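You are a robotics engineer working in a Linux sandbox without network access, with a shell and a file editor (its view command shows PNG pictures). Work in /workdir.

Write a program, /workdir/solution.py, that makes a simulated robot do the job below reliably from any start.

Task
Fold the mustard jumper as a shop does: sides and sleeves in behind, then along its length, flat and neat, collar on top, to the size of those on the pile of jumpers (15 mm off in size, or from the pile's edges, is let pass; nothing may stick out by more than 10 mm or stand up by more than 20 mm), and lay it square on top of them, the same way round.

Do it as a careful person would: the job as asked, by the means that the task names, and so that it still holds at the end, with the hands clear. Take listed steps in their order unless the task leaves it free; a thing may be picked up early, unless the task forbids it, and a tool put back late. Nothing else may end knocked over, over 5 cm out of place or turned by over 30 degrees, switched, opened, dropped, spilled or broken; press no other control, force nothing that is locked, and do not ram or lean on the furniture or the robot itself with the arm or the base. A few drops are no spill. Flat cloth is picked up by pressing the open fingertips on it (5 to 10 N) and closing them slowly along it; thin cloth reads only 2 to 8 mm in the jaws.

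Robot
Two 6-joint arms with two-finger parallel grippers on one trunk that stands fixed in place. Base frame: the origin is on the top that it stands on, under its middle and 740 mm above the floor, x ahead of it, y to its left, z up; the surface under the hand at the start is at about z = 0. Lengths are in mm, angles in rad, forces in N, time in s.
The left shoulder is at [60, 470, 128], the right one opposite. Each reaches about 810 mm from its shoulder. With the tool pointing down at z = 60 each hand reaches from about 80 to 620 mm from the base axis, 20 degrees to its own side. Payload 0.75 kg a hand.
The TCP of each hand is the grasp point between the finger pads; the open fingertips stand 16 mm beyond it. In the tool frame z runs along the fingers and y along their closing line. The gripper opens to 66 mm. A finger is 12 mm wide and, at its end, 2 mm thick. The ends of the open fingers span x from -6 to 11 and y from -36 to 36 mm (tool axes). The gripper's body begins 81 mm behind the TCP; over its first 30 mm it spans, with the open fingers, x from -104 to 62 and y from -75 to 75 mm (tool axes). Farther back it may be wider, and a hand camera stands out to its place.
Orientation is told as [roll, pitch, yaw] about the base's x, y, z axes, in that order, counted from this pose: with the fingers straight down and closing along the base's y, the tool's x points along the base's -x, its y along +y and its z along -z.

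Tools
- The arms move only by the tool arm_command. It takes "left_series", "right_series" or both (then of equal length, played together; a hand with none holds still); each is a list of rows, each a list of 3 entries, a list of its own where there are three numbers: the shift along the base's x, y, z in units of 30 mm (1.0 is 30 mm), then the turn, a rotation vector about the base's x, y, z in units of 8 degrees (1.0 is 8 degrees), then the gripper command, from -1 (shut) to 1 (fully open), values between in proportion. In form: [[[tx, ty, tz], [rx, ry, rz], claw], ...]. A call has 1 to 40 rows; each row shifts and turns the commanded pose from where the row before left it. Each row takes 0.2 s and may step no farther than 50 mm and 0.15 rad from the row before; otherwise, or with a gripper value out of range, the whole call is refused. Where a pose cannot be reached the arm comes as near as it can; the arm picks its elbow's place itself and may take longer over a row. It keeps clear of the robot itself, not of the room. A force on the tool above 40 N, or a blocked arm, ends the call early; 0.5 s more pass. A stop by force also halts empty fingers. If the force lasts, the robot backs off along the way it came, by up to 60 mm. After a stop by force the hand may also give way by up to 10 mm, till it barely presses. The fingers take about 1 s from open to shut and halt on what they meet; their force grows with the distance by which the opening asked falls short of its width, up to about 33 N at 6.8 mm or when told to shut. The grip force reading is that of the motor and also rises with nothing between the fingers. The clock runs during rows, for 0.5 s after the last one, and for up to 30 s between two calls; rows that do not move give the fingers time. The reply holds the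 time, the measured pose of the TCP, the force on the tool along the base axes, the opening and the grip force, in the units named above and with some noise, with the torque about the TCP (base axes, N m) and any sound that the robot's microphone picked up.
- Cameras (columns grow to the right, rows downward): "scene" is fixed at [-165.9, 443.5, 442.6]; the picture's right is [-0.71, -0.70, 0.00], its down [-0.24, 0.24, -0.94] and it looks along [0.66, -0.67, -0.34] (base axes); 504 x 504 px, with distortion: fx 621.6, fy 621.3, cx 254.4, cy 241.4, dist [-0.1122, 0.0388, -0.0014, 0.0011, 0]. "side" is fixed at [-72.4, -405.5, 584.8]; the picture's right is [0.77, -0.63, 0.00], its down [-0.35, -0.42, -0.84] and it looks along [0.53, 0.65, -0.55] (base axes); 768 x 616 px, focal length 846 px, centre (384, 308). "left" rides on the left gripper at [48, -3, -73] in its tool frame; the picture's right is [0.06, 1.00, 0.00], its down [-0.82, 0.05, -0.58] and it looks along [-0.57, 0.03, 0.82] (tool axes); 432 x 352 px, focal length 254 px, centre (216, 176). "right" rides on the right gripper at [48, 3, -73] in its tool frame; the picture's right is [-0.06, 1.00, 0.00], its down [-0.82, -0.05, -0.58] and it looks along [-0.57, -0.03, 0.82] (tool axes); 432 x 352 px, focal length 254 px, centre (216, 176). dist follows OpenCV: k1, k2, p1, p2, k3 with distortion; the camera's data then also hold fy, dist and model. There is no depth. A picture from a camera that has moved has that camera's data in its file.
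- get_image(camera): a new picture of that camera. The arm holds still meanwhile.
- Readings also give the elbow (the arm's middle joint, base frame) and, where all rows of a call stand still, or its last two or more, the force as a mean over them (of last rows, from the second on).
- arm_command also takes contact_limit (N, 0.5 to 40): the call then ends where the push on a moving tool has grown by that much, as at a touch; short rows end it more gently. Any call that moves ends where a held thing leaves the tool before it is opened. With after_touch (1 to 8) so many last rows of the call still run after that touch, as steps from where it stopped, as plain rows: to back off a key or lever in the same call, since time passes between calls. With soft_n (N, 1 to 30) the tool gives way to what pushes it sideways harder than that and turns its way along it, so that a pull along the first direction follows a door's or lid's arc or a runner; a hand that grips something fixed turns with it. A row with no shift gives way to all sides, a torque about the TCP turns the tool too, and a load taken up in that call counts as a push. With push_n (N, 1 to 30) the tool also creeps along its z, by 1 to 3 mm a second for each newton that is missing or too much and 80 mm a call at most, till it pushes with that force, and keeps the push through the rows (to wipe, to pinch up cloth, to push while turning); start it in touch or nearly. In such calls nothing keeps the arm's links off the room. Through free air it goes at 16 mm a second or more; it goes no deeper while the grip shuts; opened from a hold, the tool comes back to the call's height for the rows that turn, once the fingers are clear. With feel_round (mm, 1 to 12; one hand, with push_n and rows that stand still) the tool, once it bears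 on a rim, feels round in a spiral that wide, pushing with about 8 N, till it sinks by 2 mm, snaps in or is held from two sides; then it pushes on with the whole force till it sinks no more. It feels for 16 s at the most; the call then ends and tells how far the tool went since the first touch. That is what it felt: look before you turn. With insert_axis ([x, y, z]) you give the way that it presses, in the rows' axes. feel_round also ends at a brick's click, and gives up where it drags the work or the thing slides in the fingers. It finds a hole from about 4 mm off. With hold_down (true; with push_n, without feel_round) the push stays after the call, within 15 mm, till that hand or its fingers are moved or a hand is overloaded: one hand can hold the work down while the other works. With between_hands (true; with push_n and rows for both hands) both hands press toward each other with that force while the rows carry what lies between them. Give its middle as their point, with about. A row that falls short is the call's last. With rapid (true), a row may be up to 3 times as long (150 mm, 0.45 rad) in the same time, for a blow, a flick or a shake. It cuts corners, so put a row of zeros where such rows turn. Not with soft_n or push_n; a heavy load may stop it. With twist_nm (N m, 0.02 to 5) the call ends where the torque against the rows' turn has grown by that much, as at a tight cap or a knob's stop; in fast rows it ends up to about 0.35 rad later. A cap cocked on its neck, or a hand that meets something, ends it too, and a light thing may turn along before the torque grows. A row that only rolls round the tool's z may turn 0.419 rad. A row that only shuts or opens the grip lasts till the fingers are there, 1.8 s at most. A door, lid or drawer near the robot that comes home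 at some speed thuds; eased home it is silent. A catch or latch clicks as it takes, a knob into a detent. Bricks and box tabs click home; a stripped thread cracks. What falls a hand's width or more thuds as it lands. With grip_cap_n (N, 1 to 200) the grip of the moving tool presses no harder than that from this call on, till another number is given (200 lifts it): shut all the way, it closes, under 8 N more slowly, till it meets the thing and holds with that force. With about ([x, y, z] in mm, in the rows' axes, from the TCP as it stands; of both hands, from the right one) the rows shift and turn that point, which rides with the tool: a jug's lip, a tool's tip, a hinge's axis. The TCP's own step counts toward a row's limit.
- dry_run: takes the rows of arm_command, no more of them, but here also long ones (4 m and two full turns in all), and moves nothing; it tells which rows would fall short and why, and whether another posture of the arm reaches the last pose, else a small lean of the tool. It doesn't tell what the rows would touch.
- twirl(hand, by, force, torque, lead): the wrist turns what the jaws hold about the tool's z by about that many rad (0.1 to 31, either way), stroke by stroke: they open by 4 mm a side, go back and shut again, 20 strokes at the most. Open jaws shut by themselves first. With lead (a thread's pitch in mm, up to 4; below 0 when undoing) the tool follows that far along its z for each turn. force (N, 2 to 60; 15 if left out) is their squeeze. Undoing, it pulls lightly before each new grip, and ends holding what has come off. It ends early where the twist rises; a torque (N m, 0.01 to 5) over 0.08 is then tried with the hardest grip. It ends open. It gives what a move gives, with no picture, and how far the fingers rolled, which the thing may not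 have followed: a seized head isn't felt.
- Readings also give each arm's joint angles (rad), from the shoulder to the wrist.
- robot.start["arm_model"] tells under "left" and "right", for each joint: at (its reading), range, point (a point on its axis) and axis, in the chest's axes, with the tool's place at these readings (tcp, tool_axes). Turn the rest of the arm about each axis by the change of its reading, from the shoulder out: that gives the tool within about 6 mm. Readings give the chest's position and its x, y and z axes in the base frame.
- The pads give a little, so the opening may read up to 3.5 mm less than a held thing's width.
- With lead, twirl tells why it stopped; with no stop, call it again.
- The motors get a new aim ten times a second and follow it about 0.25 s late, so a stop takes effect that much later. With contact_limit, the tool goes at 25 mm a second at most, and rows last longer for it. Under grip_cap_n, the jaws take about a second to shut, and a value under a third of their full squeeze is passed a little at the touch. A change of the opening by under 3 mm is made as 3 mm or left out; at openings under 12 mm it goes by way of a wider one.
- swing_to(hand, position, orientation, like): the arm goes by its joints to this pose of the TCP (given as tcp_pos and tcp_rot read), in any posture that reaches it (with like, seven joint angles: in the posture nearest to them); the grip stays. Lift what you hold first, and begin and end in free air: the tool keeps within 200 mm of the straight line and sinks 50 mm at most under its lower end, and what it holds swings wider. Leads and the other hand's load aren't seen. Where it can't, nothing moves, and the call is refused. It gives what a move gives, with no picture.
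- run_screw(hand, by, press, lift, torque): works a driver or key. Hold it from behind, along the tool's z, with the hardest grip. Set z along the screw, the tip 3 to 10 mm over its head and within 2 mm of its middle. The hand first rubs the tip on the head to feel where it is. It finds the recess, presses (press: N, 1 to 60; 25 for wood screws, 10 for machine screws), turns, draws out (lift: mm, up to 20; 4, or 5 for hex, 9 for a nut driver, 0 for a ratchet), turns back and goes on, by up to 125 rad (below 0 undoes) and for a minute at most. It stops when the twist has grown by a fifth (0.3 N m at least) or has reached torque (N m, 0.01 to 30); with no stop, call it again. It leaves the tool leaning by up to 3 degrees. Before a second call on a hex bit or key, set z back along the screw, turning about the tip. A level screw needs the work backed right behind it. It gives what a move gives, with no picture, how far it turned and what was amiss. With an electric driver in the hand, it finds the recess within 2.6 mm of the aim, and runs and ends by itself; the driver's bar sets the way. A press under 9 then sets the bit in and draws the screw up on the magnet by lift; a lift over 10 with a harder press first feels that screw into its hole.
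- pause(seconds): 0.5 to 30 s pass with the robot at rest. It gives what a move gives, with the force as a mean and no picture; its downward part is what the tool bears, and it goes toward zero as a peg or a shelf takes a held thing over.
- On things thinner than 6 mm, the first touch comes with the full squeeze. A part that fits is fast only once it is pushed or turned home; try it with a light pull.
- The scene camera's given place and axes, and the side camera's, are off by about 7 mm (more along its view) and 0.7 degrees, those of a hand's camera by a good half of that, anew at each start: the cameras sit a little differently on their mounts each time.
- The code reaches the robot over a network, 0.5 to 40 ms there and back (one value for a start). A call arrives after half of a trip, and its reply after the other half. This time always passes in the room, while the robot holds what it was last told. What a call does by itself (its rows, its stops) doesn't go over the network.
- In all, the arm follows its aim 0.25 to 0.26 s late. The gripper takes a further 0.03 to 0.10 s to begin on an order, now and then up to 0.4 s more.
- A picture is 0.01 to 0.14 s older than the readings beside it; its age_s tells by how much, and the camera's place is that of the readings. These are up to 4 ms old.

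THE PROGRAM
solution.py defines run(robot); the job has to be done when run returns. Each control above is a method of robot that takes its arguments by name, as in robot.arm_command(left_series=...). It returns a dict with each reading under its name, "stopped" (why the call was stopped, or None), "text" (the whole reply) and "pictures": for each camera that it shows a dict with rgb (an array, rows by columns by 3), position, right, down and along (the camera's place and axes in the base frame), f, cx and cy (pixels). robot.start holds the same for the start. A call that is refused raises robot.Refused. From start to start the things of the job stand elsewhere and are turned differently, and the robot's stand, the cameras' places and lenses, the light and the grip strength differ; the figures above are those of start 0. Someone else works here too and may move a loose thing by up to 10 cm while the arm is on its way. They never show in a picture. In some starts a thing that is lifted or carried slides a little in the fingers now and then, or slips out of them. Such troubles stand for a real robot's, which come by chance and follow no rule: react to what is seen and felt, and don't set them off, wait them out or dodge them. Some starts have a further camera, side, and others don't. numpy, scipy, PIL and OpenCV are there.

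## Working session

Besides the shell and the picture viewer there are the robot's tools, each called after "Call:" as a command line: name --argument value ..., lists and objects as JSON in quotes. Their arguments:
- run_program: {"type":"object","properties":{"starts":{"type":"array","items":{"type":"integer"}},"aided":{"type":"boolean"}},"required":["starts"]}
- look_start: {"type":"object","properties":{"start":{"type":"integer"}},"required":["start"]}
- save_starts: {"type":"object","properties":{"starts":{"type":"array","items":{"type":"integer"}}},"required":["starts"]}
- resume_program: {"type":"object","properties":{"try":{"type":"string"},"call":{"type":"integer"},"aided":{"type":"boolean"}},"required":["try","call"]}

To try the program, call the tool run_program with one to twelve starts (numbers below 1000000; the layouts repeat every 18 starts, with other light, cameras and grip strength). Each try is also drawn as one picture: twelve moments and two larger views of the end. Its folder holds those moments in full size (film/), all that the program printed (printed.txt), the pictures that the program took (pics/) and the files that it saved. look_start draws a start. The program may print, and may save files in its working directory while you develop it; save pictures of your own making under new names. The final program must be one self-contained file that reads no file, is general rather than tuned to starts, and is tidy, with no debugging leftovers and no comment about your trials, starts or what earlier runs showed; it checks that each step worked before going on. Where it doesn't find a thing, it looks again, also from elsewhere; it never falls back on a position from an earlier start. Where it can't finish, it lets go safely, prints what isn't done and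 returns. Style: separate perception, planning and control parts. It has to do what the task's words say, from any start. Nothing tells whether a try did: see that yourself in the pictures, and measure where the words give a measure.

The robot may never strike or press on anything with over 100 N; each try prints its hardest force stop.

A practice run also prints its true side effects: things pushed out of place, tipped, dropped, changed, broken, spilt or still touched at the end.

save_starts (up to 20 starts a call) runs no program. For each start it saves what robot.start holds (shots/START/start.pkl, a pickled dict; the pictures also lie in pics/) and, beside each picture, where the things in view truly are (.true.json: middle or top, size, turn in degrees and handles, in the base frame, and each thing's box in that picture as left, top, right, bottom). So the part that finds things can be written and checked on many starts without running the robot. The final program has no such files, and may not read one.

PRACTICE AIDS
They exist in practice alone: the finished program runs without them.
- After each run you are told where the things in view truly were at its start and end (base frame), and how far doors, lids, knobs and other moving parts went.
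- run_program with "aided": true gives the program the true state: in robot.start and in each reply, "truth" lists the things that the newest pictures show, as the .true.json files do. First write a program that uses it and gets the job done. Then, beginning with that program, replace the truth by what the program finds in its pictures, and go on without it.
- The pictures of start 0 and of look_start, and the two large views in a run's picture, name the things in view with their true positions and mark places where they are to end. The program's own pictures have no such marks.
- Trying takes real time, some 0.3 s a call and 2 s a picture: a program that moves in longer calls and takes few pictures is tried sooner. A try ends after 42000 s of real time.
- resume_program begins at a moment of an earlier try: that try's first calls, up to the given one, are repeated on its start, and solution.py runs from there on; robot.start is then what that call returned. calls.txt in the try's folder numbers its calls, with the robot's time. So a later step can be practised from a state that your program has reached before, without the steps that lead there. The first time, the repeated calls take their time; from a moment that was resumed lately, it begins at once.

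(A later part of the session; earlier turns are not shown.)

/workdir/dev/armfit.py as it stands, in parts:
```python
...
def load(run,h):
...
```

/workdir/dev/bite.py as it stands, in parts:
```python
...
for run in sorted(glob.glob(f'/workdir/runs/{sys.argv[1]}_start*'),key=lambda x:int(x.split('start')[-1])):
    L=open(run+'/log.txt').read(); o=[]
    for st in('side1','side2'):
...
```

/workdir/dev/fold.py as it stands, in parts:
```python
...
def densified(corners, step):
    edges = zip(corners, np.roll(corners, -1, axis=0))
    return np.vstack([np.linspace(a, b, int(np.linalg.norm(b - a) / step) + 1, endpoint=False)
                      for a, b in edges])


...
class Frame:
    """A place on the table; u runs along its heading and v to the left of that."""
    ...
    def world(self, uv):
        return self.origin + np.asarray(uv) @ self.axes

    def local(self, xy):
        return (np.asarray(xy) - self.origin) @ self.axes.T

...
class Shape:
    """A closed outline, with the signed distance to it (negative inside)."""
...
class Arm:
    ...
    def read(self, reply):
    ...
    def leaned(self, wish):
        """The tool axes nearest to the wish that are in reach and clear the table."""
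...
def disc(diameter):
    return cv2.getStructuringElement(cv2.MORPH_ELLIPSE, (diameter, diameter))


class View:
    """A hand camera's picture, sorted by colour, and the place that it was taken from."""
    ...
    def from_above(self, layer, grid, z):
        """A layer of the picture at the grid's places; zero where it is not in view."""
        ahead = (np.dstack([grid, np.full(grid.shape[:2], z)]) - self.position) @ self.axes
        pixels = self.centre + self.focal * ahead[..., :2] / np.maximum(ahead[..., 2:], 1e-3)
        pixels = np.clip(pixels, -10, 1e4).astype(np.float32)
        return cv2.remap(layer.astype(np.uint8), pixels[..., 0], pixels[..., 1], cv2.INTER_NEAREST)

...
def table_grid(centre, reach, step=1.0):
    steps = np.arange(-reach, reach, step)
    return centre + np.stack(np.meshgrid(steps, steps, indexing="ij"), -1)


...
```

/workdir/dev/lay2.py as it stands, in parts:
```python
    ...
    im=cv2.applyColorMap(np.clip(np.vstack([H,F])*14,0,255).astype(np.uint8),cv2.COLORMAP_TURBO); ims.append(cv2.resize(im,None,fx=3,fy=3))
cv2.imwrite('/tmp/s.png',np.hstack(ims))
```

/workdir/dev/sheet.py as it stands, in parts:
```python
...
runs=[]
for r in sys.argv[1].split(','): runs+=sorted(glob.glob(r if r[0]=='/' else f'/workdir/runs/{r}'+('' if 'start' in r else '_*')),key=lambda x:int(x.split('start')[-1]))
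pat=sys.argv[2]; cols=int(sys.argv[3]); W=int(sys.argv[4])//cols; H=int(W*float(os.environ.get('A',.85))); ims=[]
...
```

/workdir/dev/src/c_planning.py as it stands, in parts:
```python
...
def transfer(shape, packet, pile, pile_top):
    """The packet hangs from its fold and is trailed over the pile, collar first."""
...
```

```bash
cd /workdir/dev; cat > score.py <<'E'
"""score.py RUN [first] -> extents of the laid jumper in the top slab's frame, and /tmp/s.png"""
import sys,glob,pickle,re,numpy as np,cv2,fold as F
def view(f):
    d=pickle.load(open(f,'rb')); return F.View(d['raw'],pickle.loads(d['arm'])),d
ims=[]; first=len(sys.argv)>2
for run in sorted(sum((glob.glob(f'/workdir/runs/{r}'+('' if 'start' in r else '_start*')) for r in sys.argv[1].split(',')),[]),key=lambda x:int(x.split('start')[-1])):
    L=open(run+'/log.txt').read(); fs=sorted(glob.glob(run+'/*_square_left.pkl'))
    if len(fs)<2: print(run.split('start')[-1],'-'); continue
    fs=fs[:2] if first else fs[-2:]; vs=[view(f) for f in fs]; T=vs[1][1]['truth'] or []
    line=re.findall(r'  top \((.*?)\) \S+ h(\d+)(.*)',L.split('== lay')[1].split('== square')[0])[-1]; f=F.Frame(*map(float,line[0].split(',')))
    b0=re.findall(r' b\((.*?)\)',line[2]); b=[t for t in T if 'blue' in t['name']]; m=[t for t in T if 'must' in t['name']]
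    if b0 and b: b0=F.Frame(*map(float,b0[0].split(','))); f=F.Frame(*(f.origin+np.array(b[0]['centre'][:2])-b0.origin),f.heading+b[0]['yaw']-90-b0.heading)
    z=int(line[1])+22; G=f.world(F.table_grid(np.zeros(2),125,.5)[::-1,::-1])
    seen=[v.from_above(v.mustard|v.hidden,G,z)>0 for v,_ in vs]; any_=[v.from_above(v.mustard,G,z)>0 for v,_ in vs]
    M=cv2.morphologyEx((np.all(seen,0)&np.any(any_,0)).astype(np.uint8),cv2.MORPH_OPEN,F.disc(5)); I=np.argwhere(M); P=124.5-I/2
    c=cv2.findContours(M,cv2.RETR_EXTERNAL,cv2.CHAIN_APPROX_NONE)[0]; C=124.5-max(c,key=len)[:,0,::-1]/2
    med=lambda k,s:np.median(s*C[(s*C[:,k]>55)&(np.abs(C[:,1-k])<65),k])
    ext=[-P[:,0].min(),P[:,0].max(),-P[:,1].min(),P[:,1].max()]; md=[med(0,-1),med(0,1),med(1,-1),med(1,1)]
    extra=f"top{m[0]['top_z']-77:.0f} neck{np.int_(F.Frame(*b[0]['centre'][:2],b[0]['yaw']-90).local(m[0]['neck'][:2])).tolist()} z{m[0]['neck'][2]:.0f}" if m and b else ''
    print(run.split('start')[-1],'near/far/right/left median',np.int_(md).tolist(),'max',np.int_(ext).tolist(),f'size {md[0]+md[1]:.0f}x{md[2]+md[3]:.0f}',extra)
    v,d=vs[1]; rgb=cv2.resize(d['raw']['rgb'],None,fx=2,fy=2,interpolation=cv2.INTER_CUBIC); im=np.dstack([v.from_above(rgb[...,k],G,z) for k in range(3)]).copy()
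    for h,col in((92,(255,255,255)),(102,(255,0,0)),(77,(0,0,255))):
        a,bb=int(249-2*h),int(249+2*h); cv2.rectangle(im,(a,a),(bb,bb),col,1)
    im=cv2.resize(im,(350,350),interpolation=cv2.INTER_AREA); cv2.putText(im,run.split('start')[-1],(4,18),0,.6,(255,0,255),2); ims.append(im)
while len(ims)%6: ims.append(ims[0]*0)
cv2.imwrite('/tmp/s.png',np.vstack([np.hstack(ims[i:i+6]) for i in range(0,len(ims),6)])[:,:,::-1])
E
python3 score.py 025
```

```text
72 near/far/right/left median [92, 80, 92, 94] max [100, 83, 96, 95] size 173x186 top41 neck[-98, -3] z66
74 near/far/right/left median [84, 98, 91, 98] max [96, 100, 101, 102] size 183x189 top37 neck[-88, 15] z78
76 near/far/right/left median [94, 90, 92, 97] max [102, 94, 97, 99] size 184x190 top37 neck[-98, -2] z68
77 near/far/right/left median [79, 103, 93, 96] max [90, 110, 95, 99] size 183x190 top40 neck[-81, 6] z78
79 near/far/right/left median [92, 96, 90, 99] max [101, 98, 91, 104] size 188x190 top38 neck[-93, -5] z75
80 near/far/right/left median [89, 95, 80, 90] max [100, 97, 91, 91] size 185x171 top37 neck[-96, 11] z74
81 near/far/right/left median [85, 85, 93, 100] max [92, 86, 99, 104] size 170x194 top38 neck[-101, 7] z63
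82 near/far/right/left median [86, 91, 84, 95] max [95, 94, 92, 96] size 177x180 top44 neck[-97, 31] z72
84 near/far/right/left median [89, 95, 93, 87] max [100, 99, 95, 91] size 184x181 top35 neck[-90, -4] z78
85 near/far/right/left median [93, 95, 86, 83] max [103, 101, 88, 84] size 188x170 top43 neck[-95, 8] z76
86 near/far/right/left median [86, 97, 92, 90] max [96, 100, 95, 93] size 183x183 top36 neck[-86, 4] z78
88 near/far/right/left median [94, 85, 88, 99] max [100, 86, 92, 101] size 179x188 top43 neck[-99, -2] z67
```

View /tmp/s.png

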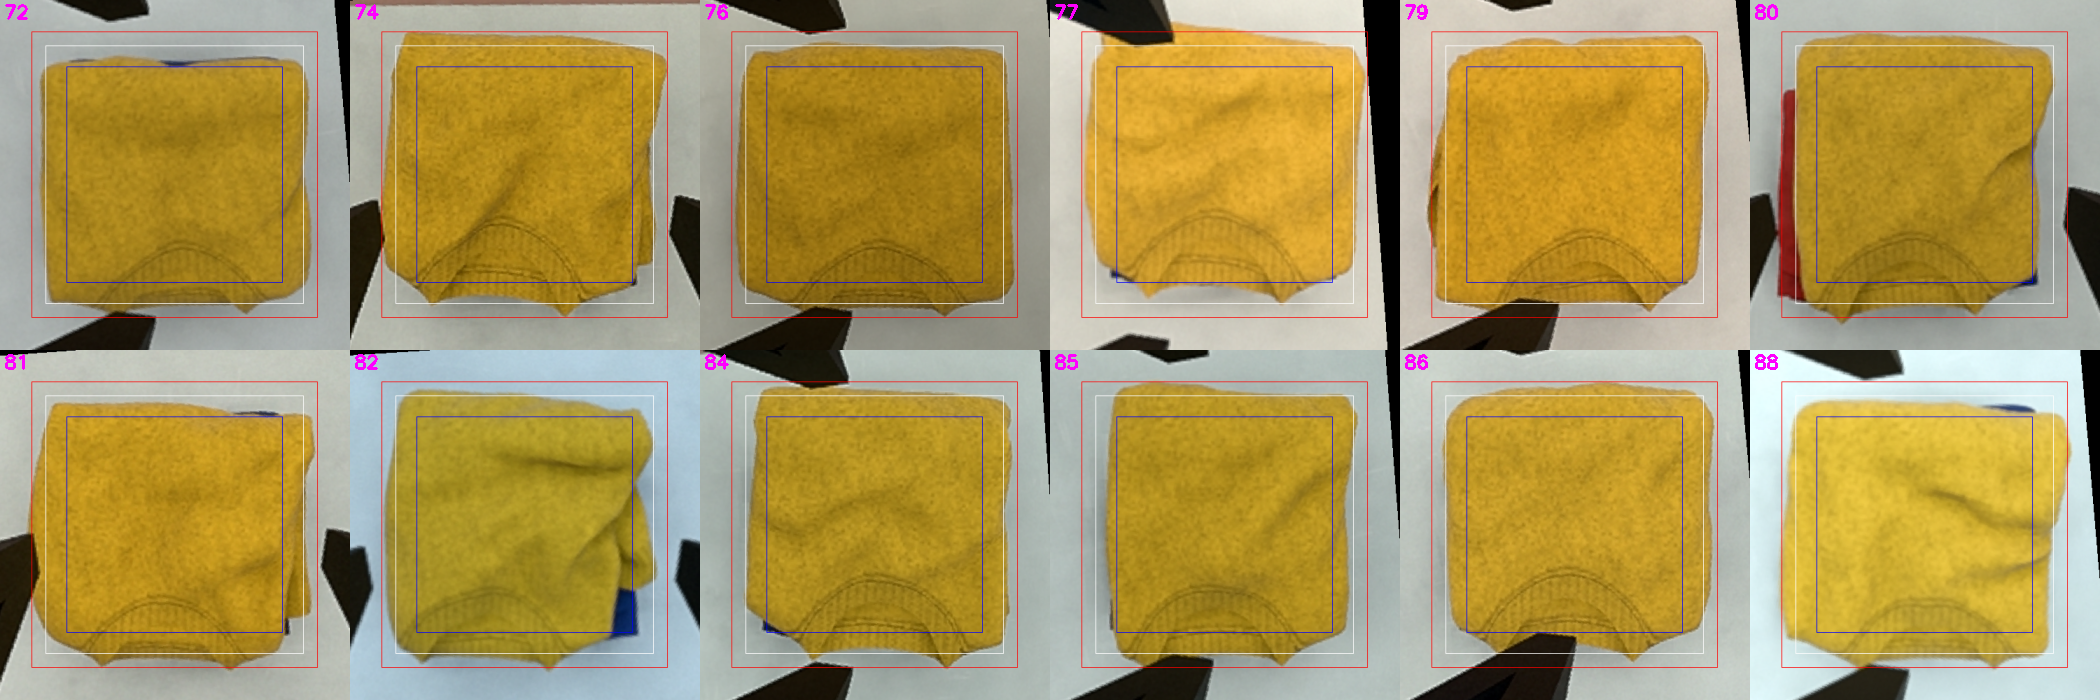

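```bash
cd /workdir/dev; A=.9 python3 sheet.py 025_start74,025_start76,025_start80,025_start81,025_start82,025_start85,025_start86,025_start88 'side2_end_*,lay_map@-1,turn_end_*,lay_end_*' 8 2400; for s in 72 74 76 77 79 80 81 82 84 85 86 88; do echo $s $(sed -n '/== lay/,/== square/p' ../runs/025_start$s/log.txt | grep -E "press|hold.*\|.*\|" | sed 's/F-*[0-9]* //g' ); done
```

```text
72 press |l [255, -65, 14] e[3, -5, 20] g45.6 |r [205, -169, 16] e[1, 3, 16] g45.8 hold |l [393, 216, 116] e[-6, -2, 5] g9.5 |r [372, 101, 113] e[-2, 0, 2] g10.0
74 press |l [240, -70, 15] e[1, -3, 16] g46.0 |r [207, -183, 11] e[1, 2, 13] g45.6 hold |l [398, 229, 115] e[-6, -2, 4] g8.4 |r [399, 111, 111] e[-4, 0, 0] g7.6
76 press |l [248, -66, 11] e[2, -3, 12] g45.4 |r [215, -176, 16] e[3, 3, 18] g45.8 hold |l [409, 224, 105] e[-3, 0, 0] g7.9 |r [399, 109, 112] e[-2, 0, 7] g8.1
77 press |l [275, -50, 15] e[1, -2, 21] g45.9 |r [200, -146, 16] e[1, 1, 8] g45.9 hold |l [422, 202, 130] e[-1, 0, 13] g7.8 |r [375, 89, 113] e[-3, -1, -3] g8.4
79 press |l [275, -56, 14] e[2, -4, 15] g45.6 |r [198, -136, 15] e[2, 3, 12] g46.0 hold |l [414, 196, 113] e[-6, 0, 5] g8.1 |r [374, 94, 105] e[0, -1, -3] g9.2
80 press |l [235, -89, 14] e[0, -5, 15] g45.8 |r [220, -192, 11] e[1, 3, 13] g45.9 hold |l [391, 229, 113] e[-6, -4, 3] g7.4 |r [400, 124, 112] e[-5, 0, 2] g7.8
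81 press |l [232, -72, 15] e[1, -3, 16] g45.8 |r [220, -189, 15] e[2, 3, 12] g45.8 hold |l [381, 234, 119] e[-3, 1, 4] g7.0 |r [390, 114, 116] e[-3, 0, 1] g8.0
82 press |l [231, -90, 16] e[3, -5, 23] g45.8 |r [220, -198, 14] e[2, 2, 11] g45.8 hold |l [394, 236, 118] e[-4, -1, 2] g7.8 |r [403, 125, 115] e[-5, -1, -1] g6.7
84 press |l [249, -68, 12] e[2, -3, 13] g45.6 |r [214, -177, 15] e[1, 3, 17] g45.9 hold |l [397, 225, 113] e[-6, -1, 0] g9.6 |r [396, 109, 116] e[-3, -1, 3] g8.1
85 press |l [261, -65, 15] e[3, -4, 16] g45.6 |r [207, -153, 13] e[-1, 3, 13] g46.6 hold |l [408, 202, 113] e[-5, -2, 0] g9.4 |r [384, 104, 117] e[-3, 0, 4] g7.4
86 press |l [262, -60, 12] e[0, -4, 12] g45.6 |r [204, -155, 16] e[3, 6, 11] g46.0 hold |l [405, 208, 105] e[-11, 0, -8] g10.8 |r [384, 97, 111] e[0, 3, -2] g9.2
88 press |l [254, -71, 16] e[3, -8, 29] g45.6 |r [209, -174, 16] e[5, 6, 21] g45.9 hold |l [413, 218, 107] e[-2, 1, 2] g6.7 |r [393, 96, 108] e[-1, -1, 2] g10.6
```

View /tmp/s.png

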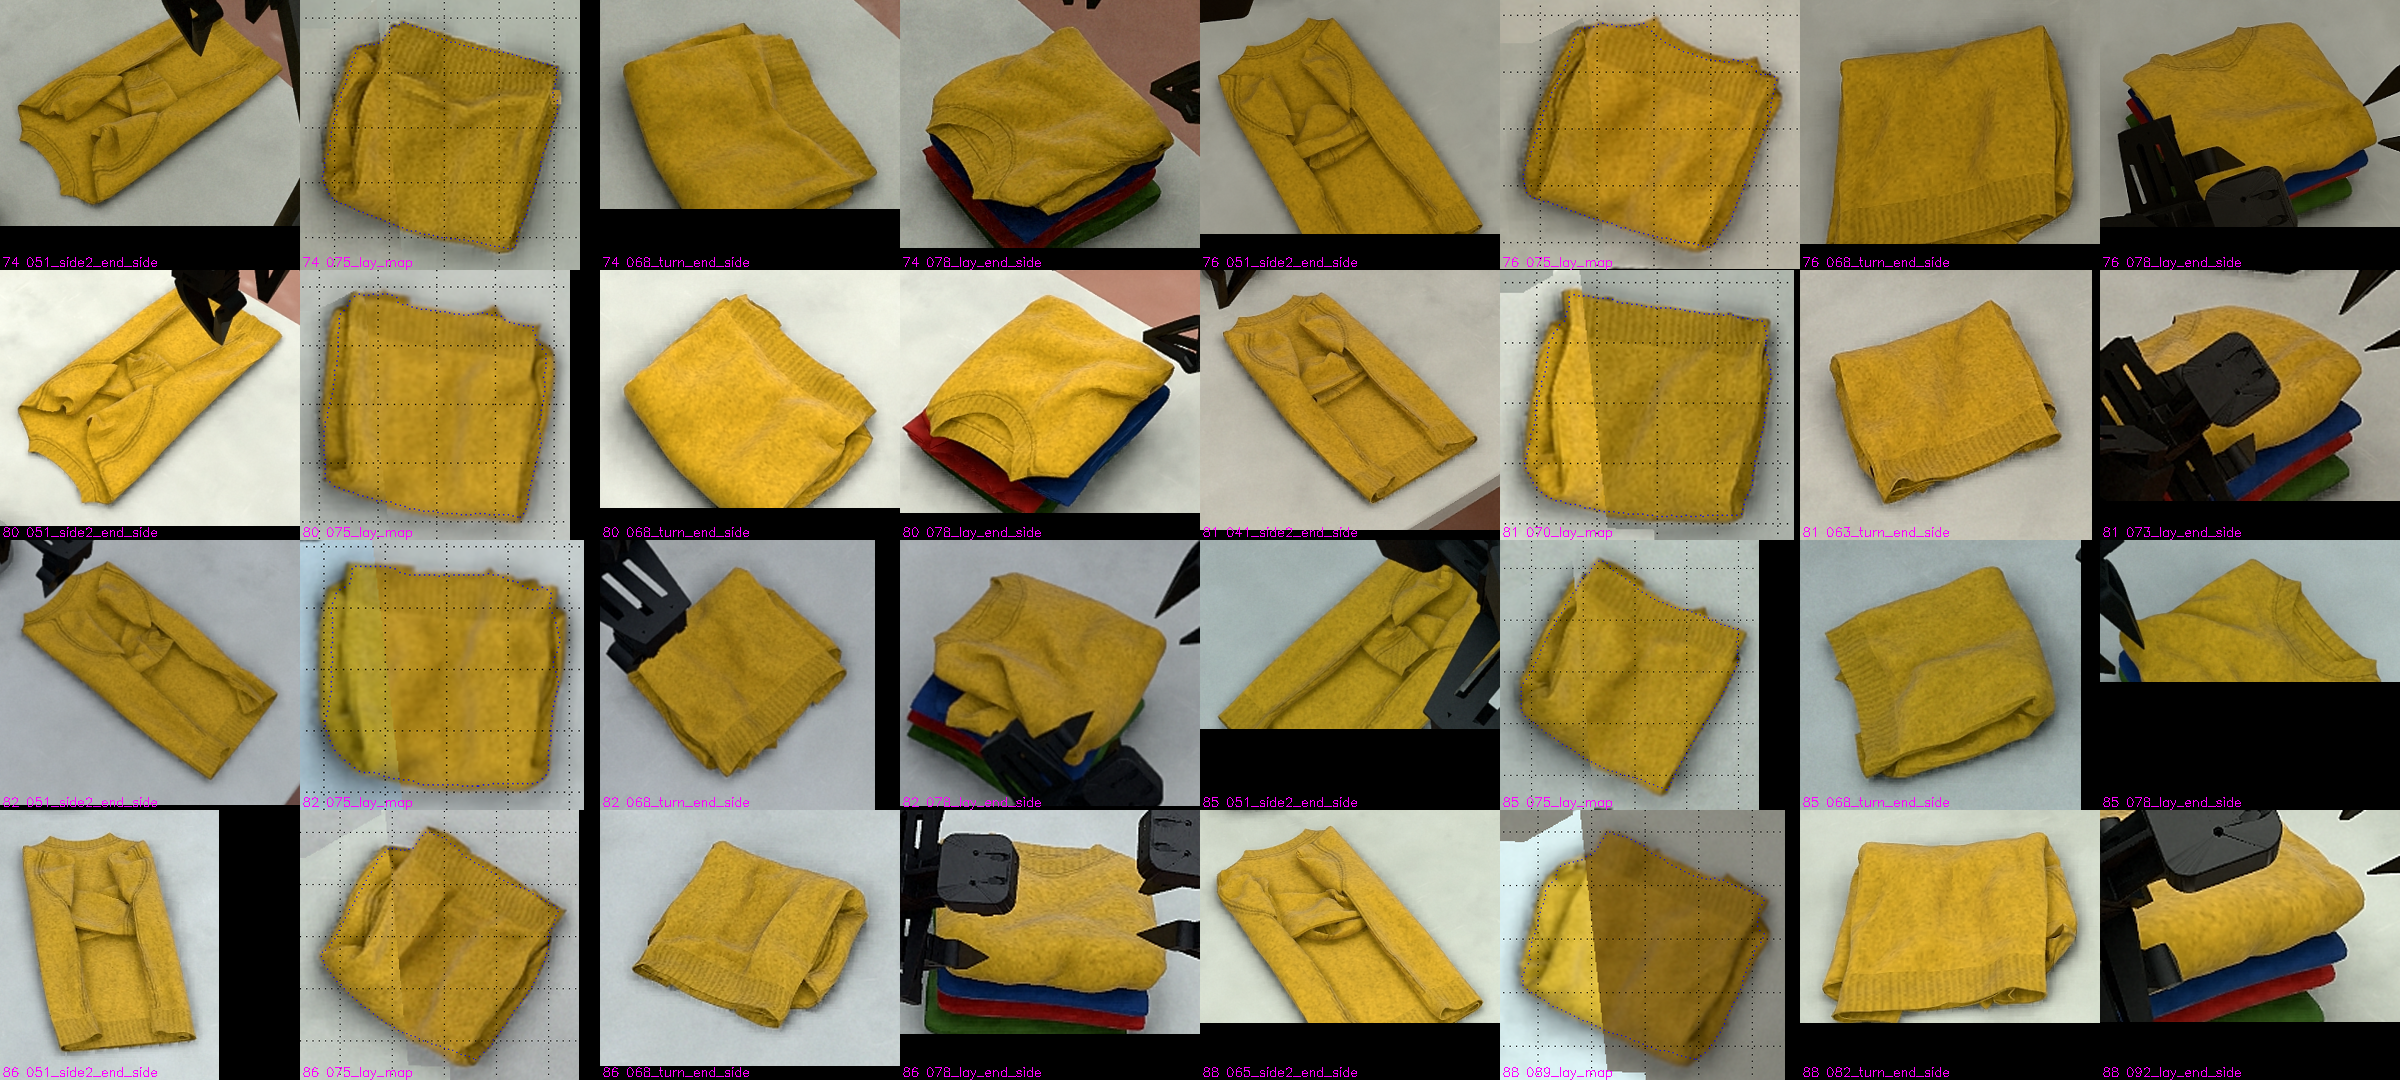

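```bash
cd /workdir/dev; cat > lean.py <<'E'
import pickle,numpy as np,fold as F
from scipy.spatial.transform import Rotation as R
st=pickle.load(open('/workdir/shots/0/start.pkl','rb')); A={h:F.Arm(st,h) for h in F.HANDS}
def leans(h,way):
    o=[]
    for w in way:
        _,r,p=R.from_matrix(A[h].leaned(w)@F.FINGERS_DOWN).as_euler('ZXY',True); o.append(f'{-p:.0f}/{r:.0f}')
    return ' '.join(o)
def tr(load,park,hd):
    pk=F.Frame(*park,hd-10); sh=F.Shape(pk.world(F.densified(np.array([[-85,-90],[85,-90],[85,90],[-85,90.]]),1)))
    return F.transfer(sh,F.Box(pk,170,180,0),F.Box(F.Frame(*load,hd),182,176,0),77).ways
if __name__=='__main__':
  for load,park in(((338,172),(295,-150)),((300,165),(280,-150))):
    for hd in(5,-10,-22):
        w=tr(load,park,hd); print(load,hd)
        for h in F.HANDS: print('  ',h[0],leans(h,w[h]))
E
python3 lean.py
```

```text
(338, 172) 5
   l 30/0 30/0 30/0 30/0 30/0 35/0 43/1 30/0 30/0 30/0 30/-6 30/-14 30/-20 30/-26 30/-30
   r 30/0 30/0 30/0 30/0 30/0 30/0 30/0 35/-1 30/0 31/0 39/5 49/13 55/17 61/23 65/28
(338, 172) -10
   l 30/0 30/0 30/0 30/0 38/1 45/3 55/4 30/-0 30/-0 30/-0 30/-6 30/-14 30/-20 30/-26 30/-30
   r 30/0 30/0 30/0 30/0 30/0 30/0 30/0 41/0 33/0 33/0 36/6 39/14 41/20 43/26 44/29
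(338, 172) -22
   l 30/-0 30/-0 30/-0 34/2 49/6 60/9 82/5 30/0 30/0 30/0 30/-6 30/-14 30/-20 30/-26 30/-30
   r 30/0 30/0 30/0 30/0 30/0 30/0 30/0 48/0 41/0 38/0 36/6 34/14 33/20 32/26 32/30
(300, 165) 5
   l 30/0 30/0 30/0 30/0 30/0 33/0 41/1 30/0 30/0 30/0 30/-6 30/-14 30/-20 30/-26 30/-30
   r 30/0 30/0 30/0 30/0 30/0 30/0 30/0 32/0 30/0 30/0 33/6 41/14 46/18 51/25 54/28
(300, 165) -10
   l 30/0 30/0 30/0 30/0 35/1 43/2 52/3 30/-0 30/-0 30/-0 30/-6 30/-14 30/-20 30/-26 30/-30
   r 30/0 30/0 30/0 30/0 30/0 30/0 30/0 38/0 30/0 30/0 31/6 32/14 34/20 35/26 36/30
(300, 165) -22
   l 30/-0 30/-0 30/-0 33/0 45/5 56/7 72/7 30/0 30/0 30/0 30/-6 30/-14 30/-20 30/-26 30/-30
   r 30/0 30/0 30/0 30/0 30/0 30/0 30/0 45/1 38/0 34/0 32/6 30/14 30/20 30/26 30/30
```

```bash
cd /workdir/dev; for s in 72 74 76 77 79 80 81 82 84 85 86 88; do echo $s $(sed -n '/== fetch/,/== lay/p' ../runs/025_start$s/log.txt | sed 's/T:M.*top[0-9]* //; s/ g6[0-9.]*//; s/1[67][0-9]x1[67][0-9] //' | grep -v == ); done; for s in 74 77 81 82 88; do sed -n '/== square/,/== return/p' ../runs/025_start$s/log.txt | grep -E "press|slid" | tail -n +3 | sed "s/^/$s/"; done; for s in 72 74 76 77 79 81 82 84 85 86 88; do echo $s $(grep -m1 -A9 "== fetch" ../runs/025_start$s/log.txt | grep -m1 -o "top ([^)]*)") $(sed -n '/== return/,/== clear/p' ../runs/025_start$s/log.txt | grep -E "^  top|shoved" | sed 's/ 1[0-9][0-9]x.*//; s/shoved.*/>/' ); done
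```

```text
72 top (396,558,-0.7) h65 b(398,563,0) r(393,562,1) g(397,557,-2) press |l [400, 558, 69] e[4, 1, 16] F15 slid |l [345, 171, 69] e[10, 7, 15] F13 top (336,171,-11.3) h65 b(340,171,-11) r(333,172,-10) g(339,166,-13)
74 top (277,557,30.6) h66 b(274,561,32) r(268,552,33) g(278,549,30) press |l [281, 558, 69] e[5, 1, 14] F14 slid |l [344, 172, 69] e[9, 7, 15] F14 top (339,172,-0.4) h66 b(339,175,0) r(335,174,2) g(339,170,-1)
76 top (425,581,-27.5) h60 b(428,580,-27) r(427,583,-26) g(429,575,-29) press |l [424, 581, 68] e[-1, 1, 13] F15 slid |l [341, 172, 68] e[7, 8, 13] F14 top (341,173,-5.5) h60 b(341,173,-5) r(333,174,-4) g(339,168,-7)
77 top (412,424,9.3) h71 b(425,427,10) r(422,413,11) g(429,411,8) press |l [416, 423, 72] e[5, -1, 24] F12 slid |l [344, 171, 70] e[10, 6, 23] F9 top (341,171,-22.2) h71 b(350,173,-22) r(348,176,-21) g(352,169,-24)
79 top (450,564,15.9) h62 b(449,564,17) r(446,550,18) g(453,546,15) press |l [453, 565, 66] e[4, 1, 17] F16 slid |l [343, 173, 68] e[9, 8, 19] F14 top (338,173,-24.3) h62 b(337,172,-24) r(335,175,-23) g(339,168,-25)
80 top (327,523,-9.6) h64 b(333,529,-9) r(325,530,-8) g(331,524,-11) press |l [327, 523, 68] e[1, 1, 13] F16 slid |l [338, 174, 68] e[4, 10, 12] F13 top (337,176,4.0) h64 b(342,176,5) r(325,202,4) g(331,201,2)
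81 top (291,555,6.6) h69 b(299,556,7) r(295,545,8) g(302,543,5) press |l [292, 555, 68] e[1, 1, 13] F15 slid |l [339, 172, 68] e[4, 8, 13] F14 top (339,170,4.6) h69 b(340,167,5) r(336,159,6) g(342,158,4)
82 top (322,530,-16.3) h70 b(329,533,-16) r(324,535,-15) g(329,528,-17) press |l [322, 530, 70] e[0, 0, 11] F15 slid |l [339, 172, 71] e[5, 8, 12] F13 top (339,176,5.3) h70 b(342,170,6) r(339,161,7) g(345,160,4)
84 top (300,602,19.1) h68 b(301,605,20) r(298,593,21) g(306,589,18) press |l [305, 605, 67] e[5, 3, 11] F19 slid |l [344, 175, 67] e[9, 10, 11] F14 top (336,170,-2.0) h68 b(336,170,-2) r(331,171,0) g(335,165,-3)
85 top (373,547,16.2) h67 b(373,550,17) r(370,536,18) g(377,532,15) press |l [376, 549, 68] e[4, 2, 13] F16 slid |l [344, 173, 68] e[10, 8, 13] F13 top (338,171,-14.5) h67 b(337,172,-14) r(331,174,-13) g(336,167,-16)
86 top (389,416,4.0) h67 b(394,413,5) r(390,405,6) g(397,403,3) press |l [392, 416, 66] e[4, 0, 3] F20 slid |l [344, 171, 68] e[10, 6, 5] F14 top (338,169,-15.2) h67 b(341,166,-15) r(336,168,-14) g(341,161,-17)
88 top (451,600,-25.2) h60 b(456,601,-24) r(454,603,-23) g(458,596,-26) press |l [451, 601, 68] e[1, 1, 13] F16 slid |l [343, 172, 70] e[8, 7, 15] F14 top (339,169,-9.6) h60 b(345,168,-9) r(337,169,-8) g(343,163,-10)
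74  press |l [350, 230, 93] e[1, 0, 11] F4 g66.0 |r [341, 121, 92] e[0, 0, 9] F6 g65.6
74   slid |l [343, 227, 91] e[5, 0, 8] F6 g66.0 |r [339, 119, 91] e[1, 2, 8] F6 g65.6
77  press |l [380, 218, 118] e[5, -1, 20] F2 g65.6 |r [327, 121, 99] e[0, 2, -2] F2 g65.9
77   slid |l [367, 221, 106] e[5, 0, 8] F1 g65.6 |r [321, 121, 89] e[1, 2, -11] F4 g65.9
77  press |l [377, 219, 117] e[1, 1, 19] F1 g65.6 |r [329, 123, 88] e[2, 3, 5] F11 g65.9
77   slid |l [363, 223, 105] e[2, 2, 6] F0 g65.9 |r [327, 121, 87] e[7, 2, 5] F13 g65.9
77  press |l [377, 218, 118] e[1, 0, 20] F1 g65.6 |r [326, 120, 99] e[-1, 0, -2] F2 g65.9
77   slid |l [365, 221, 105] e[3, 0, 7] F0 g65.6 |r [320, 119, 89] e[0, 0, -12] F4 g65.9
81  press |l [333, 228, 91] e[0, 0, 11] F5 g65.9 |r [331, 119, 93] e[0, 1, 13] F8 g65.9
81   slid |l [336, 224, 89] e[2, 0, 8] F10 g65.6 |r [334, 119, 93] e[-9, 4, 12] F8 g65.6
81  press |l [334, 225, 93] e[1, -2, 11] F3 g65.9 |r [337, 118, 96] e[3, 1, 4] F4 g65.9
81   slid |l [336, 223, 90] e[2, -2, 7] F5 g65.9 |r [340, 117, 96] e[-3, 3, 4] F3 g65.9
82  press |l [341, 237, 99] e[3, -1, 7] F4 g65.7 |r [333, 130, 95] e[-2, 1, 7] F5 g65.5
82   slid |l [340, 232, 94] e[7, 1, 2] F6 g65.9 |r [336, 125, 94] e[-7, 4, 6] F3 g65.5
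82  press |l [338, 237, 95] e[1, 0, 8] F4 g65.7 |r [339, 128, 96] e[1, 1, 2] F4 g65.7
82   slid |l [339, 232, 93] e[5, 2, 6] F10 g65.7 |r [342, 123, 96] e[-2, 2, 3] F1 g65.5
82  press |l [339, 237, 95] e[2, 0, 8] F6 g65.5 |r [338, 126, 91] e[0, 0, 9] F5 g65.5
82   slid |l [339, 233, 93] e[5, 2, 6] F10 g65.7 |r [340, 125, 91] e[-4, 4, 9] F6 g65.5
88  press |l [348, 226, 91] e[1, 0, 9] F6 g65.5 |r [320, 122, 95] e[0, 3, 11] F8 g65.5
88   slid |l [349, 223, 90] e[1, 1, 8] F13 g65.0 |r [324, 119, 95] e[-6, 5, 11] F5 g65.5
72 top (396,558,-0.7) top (330,172,-10.4) > top (374,543,0.9) > top (390,547,-0.4)
74 top (277,557,30.6) top (344,174,-4.1) > top (276,541,28.2)
76 top (425,581,-27.5) top (340,175,-5.3) > top (444,556,-23.5) > top (427,564,-22.6)
77 top (412,424,9.3) top (351,170,-25.5) > top (391,409,3.5) > top (426,406,1.7)
79 top (450,564,15.9) top (342,175,-24.9) > top (380,521,35.4) top (367,512,34.9) > top (447,551,17.8)
81 top (291,555,6.6) top (333,172,1.5) > top (298,550,6.1)
82 top (322,530,-16.3) top (338,182,1.2) > top (321,520,-20.1)
84 top (300,602,19.1) top (339,169,-4.1) > top (295,584,17.1)
85 top (373,547,16.2) top (339,168,-16.4) > top (348,524,14.9) > top (386,533,11.0)
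86 top (389,416,4.0) top (342,166,-14.5) > top (373,403,5.5)
88 top (451,600,-25.2) top (335,173,-13.8) > top (483,574,-32.7) top (484,574,-32.7) > top (454,590,-26.3)
```

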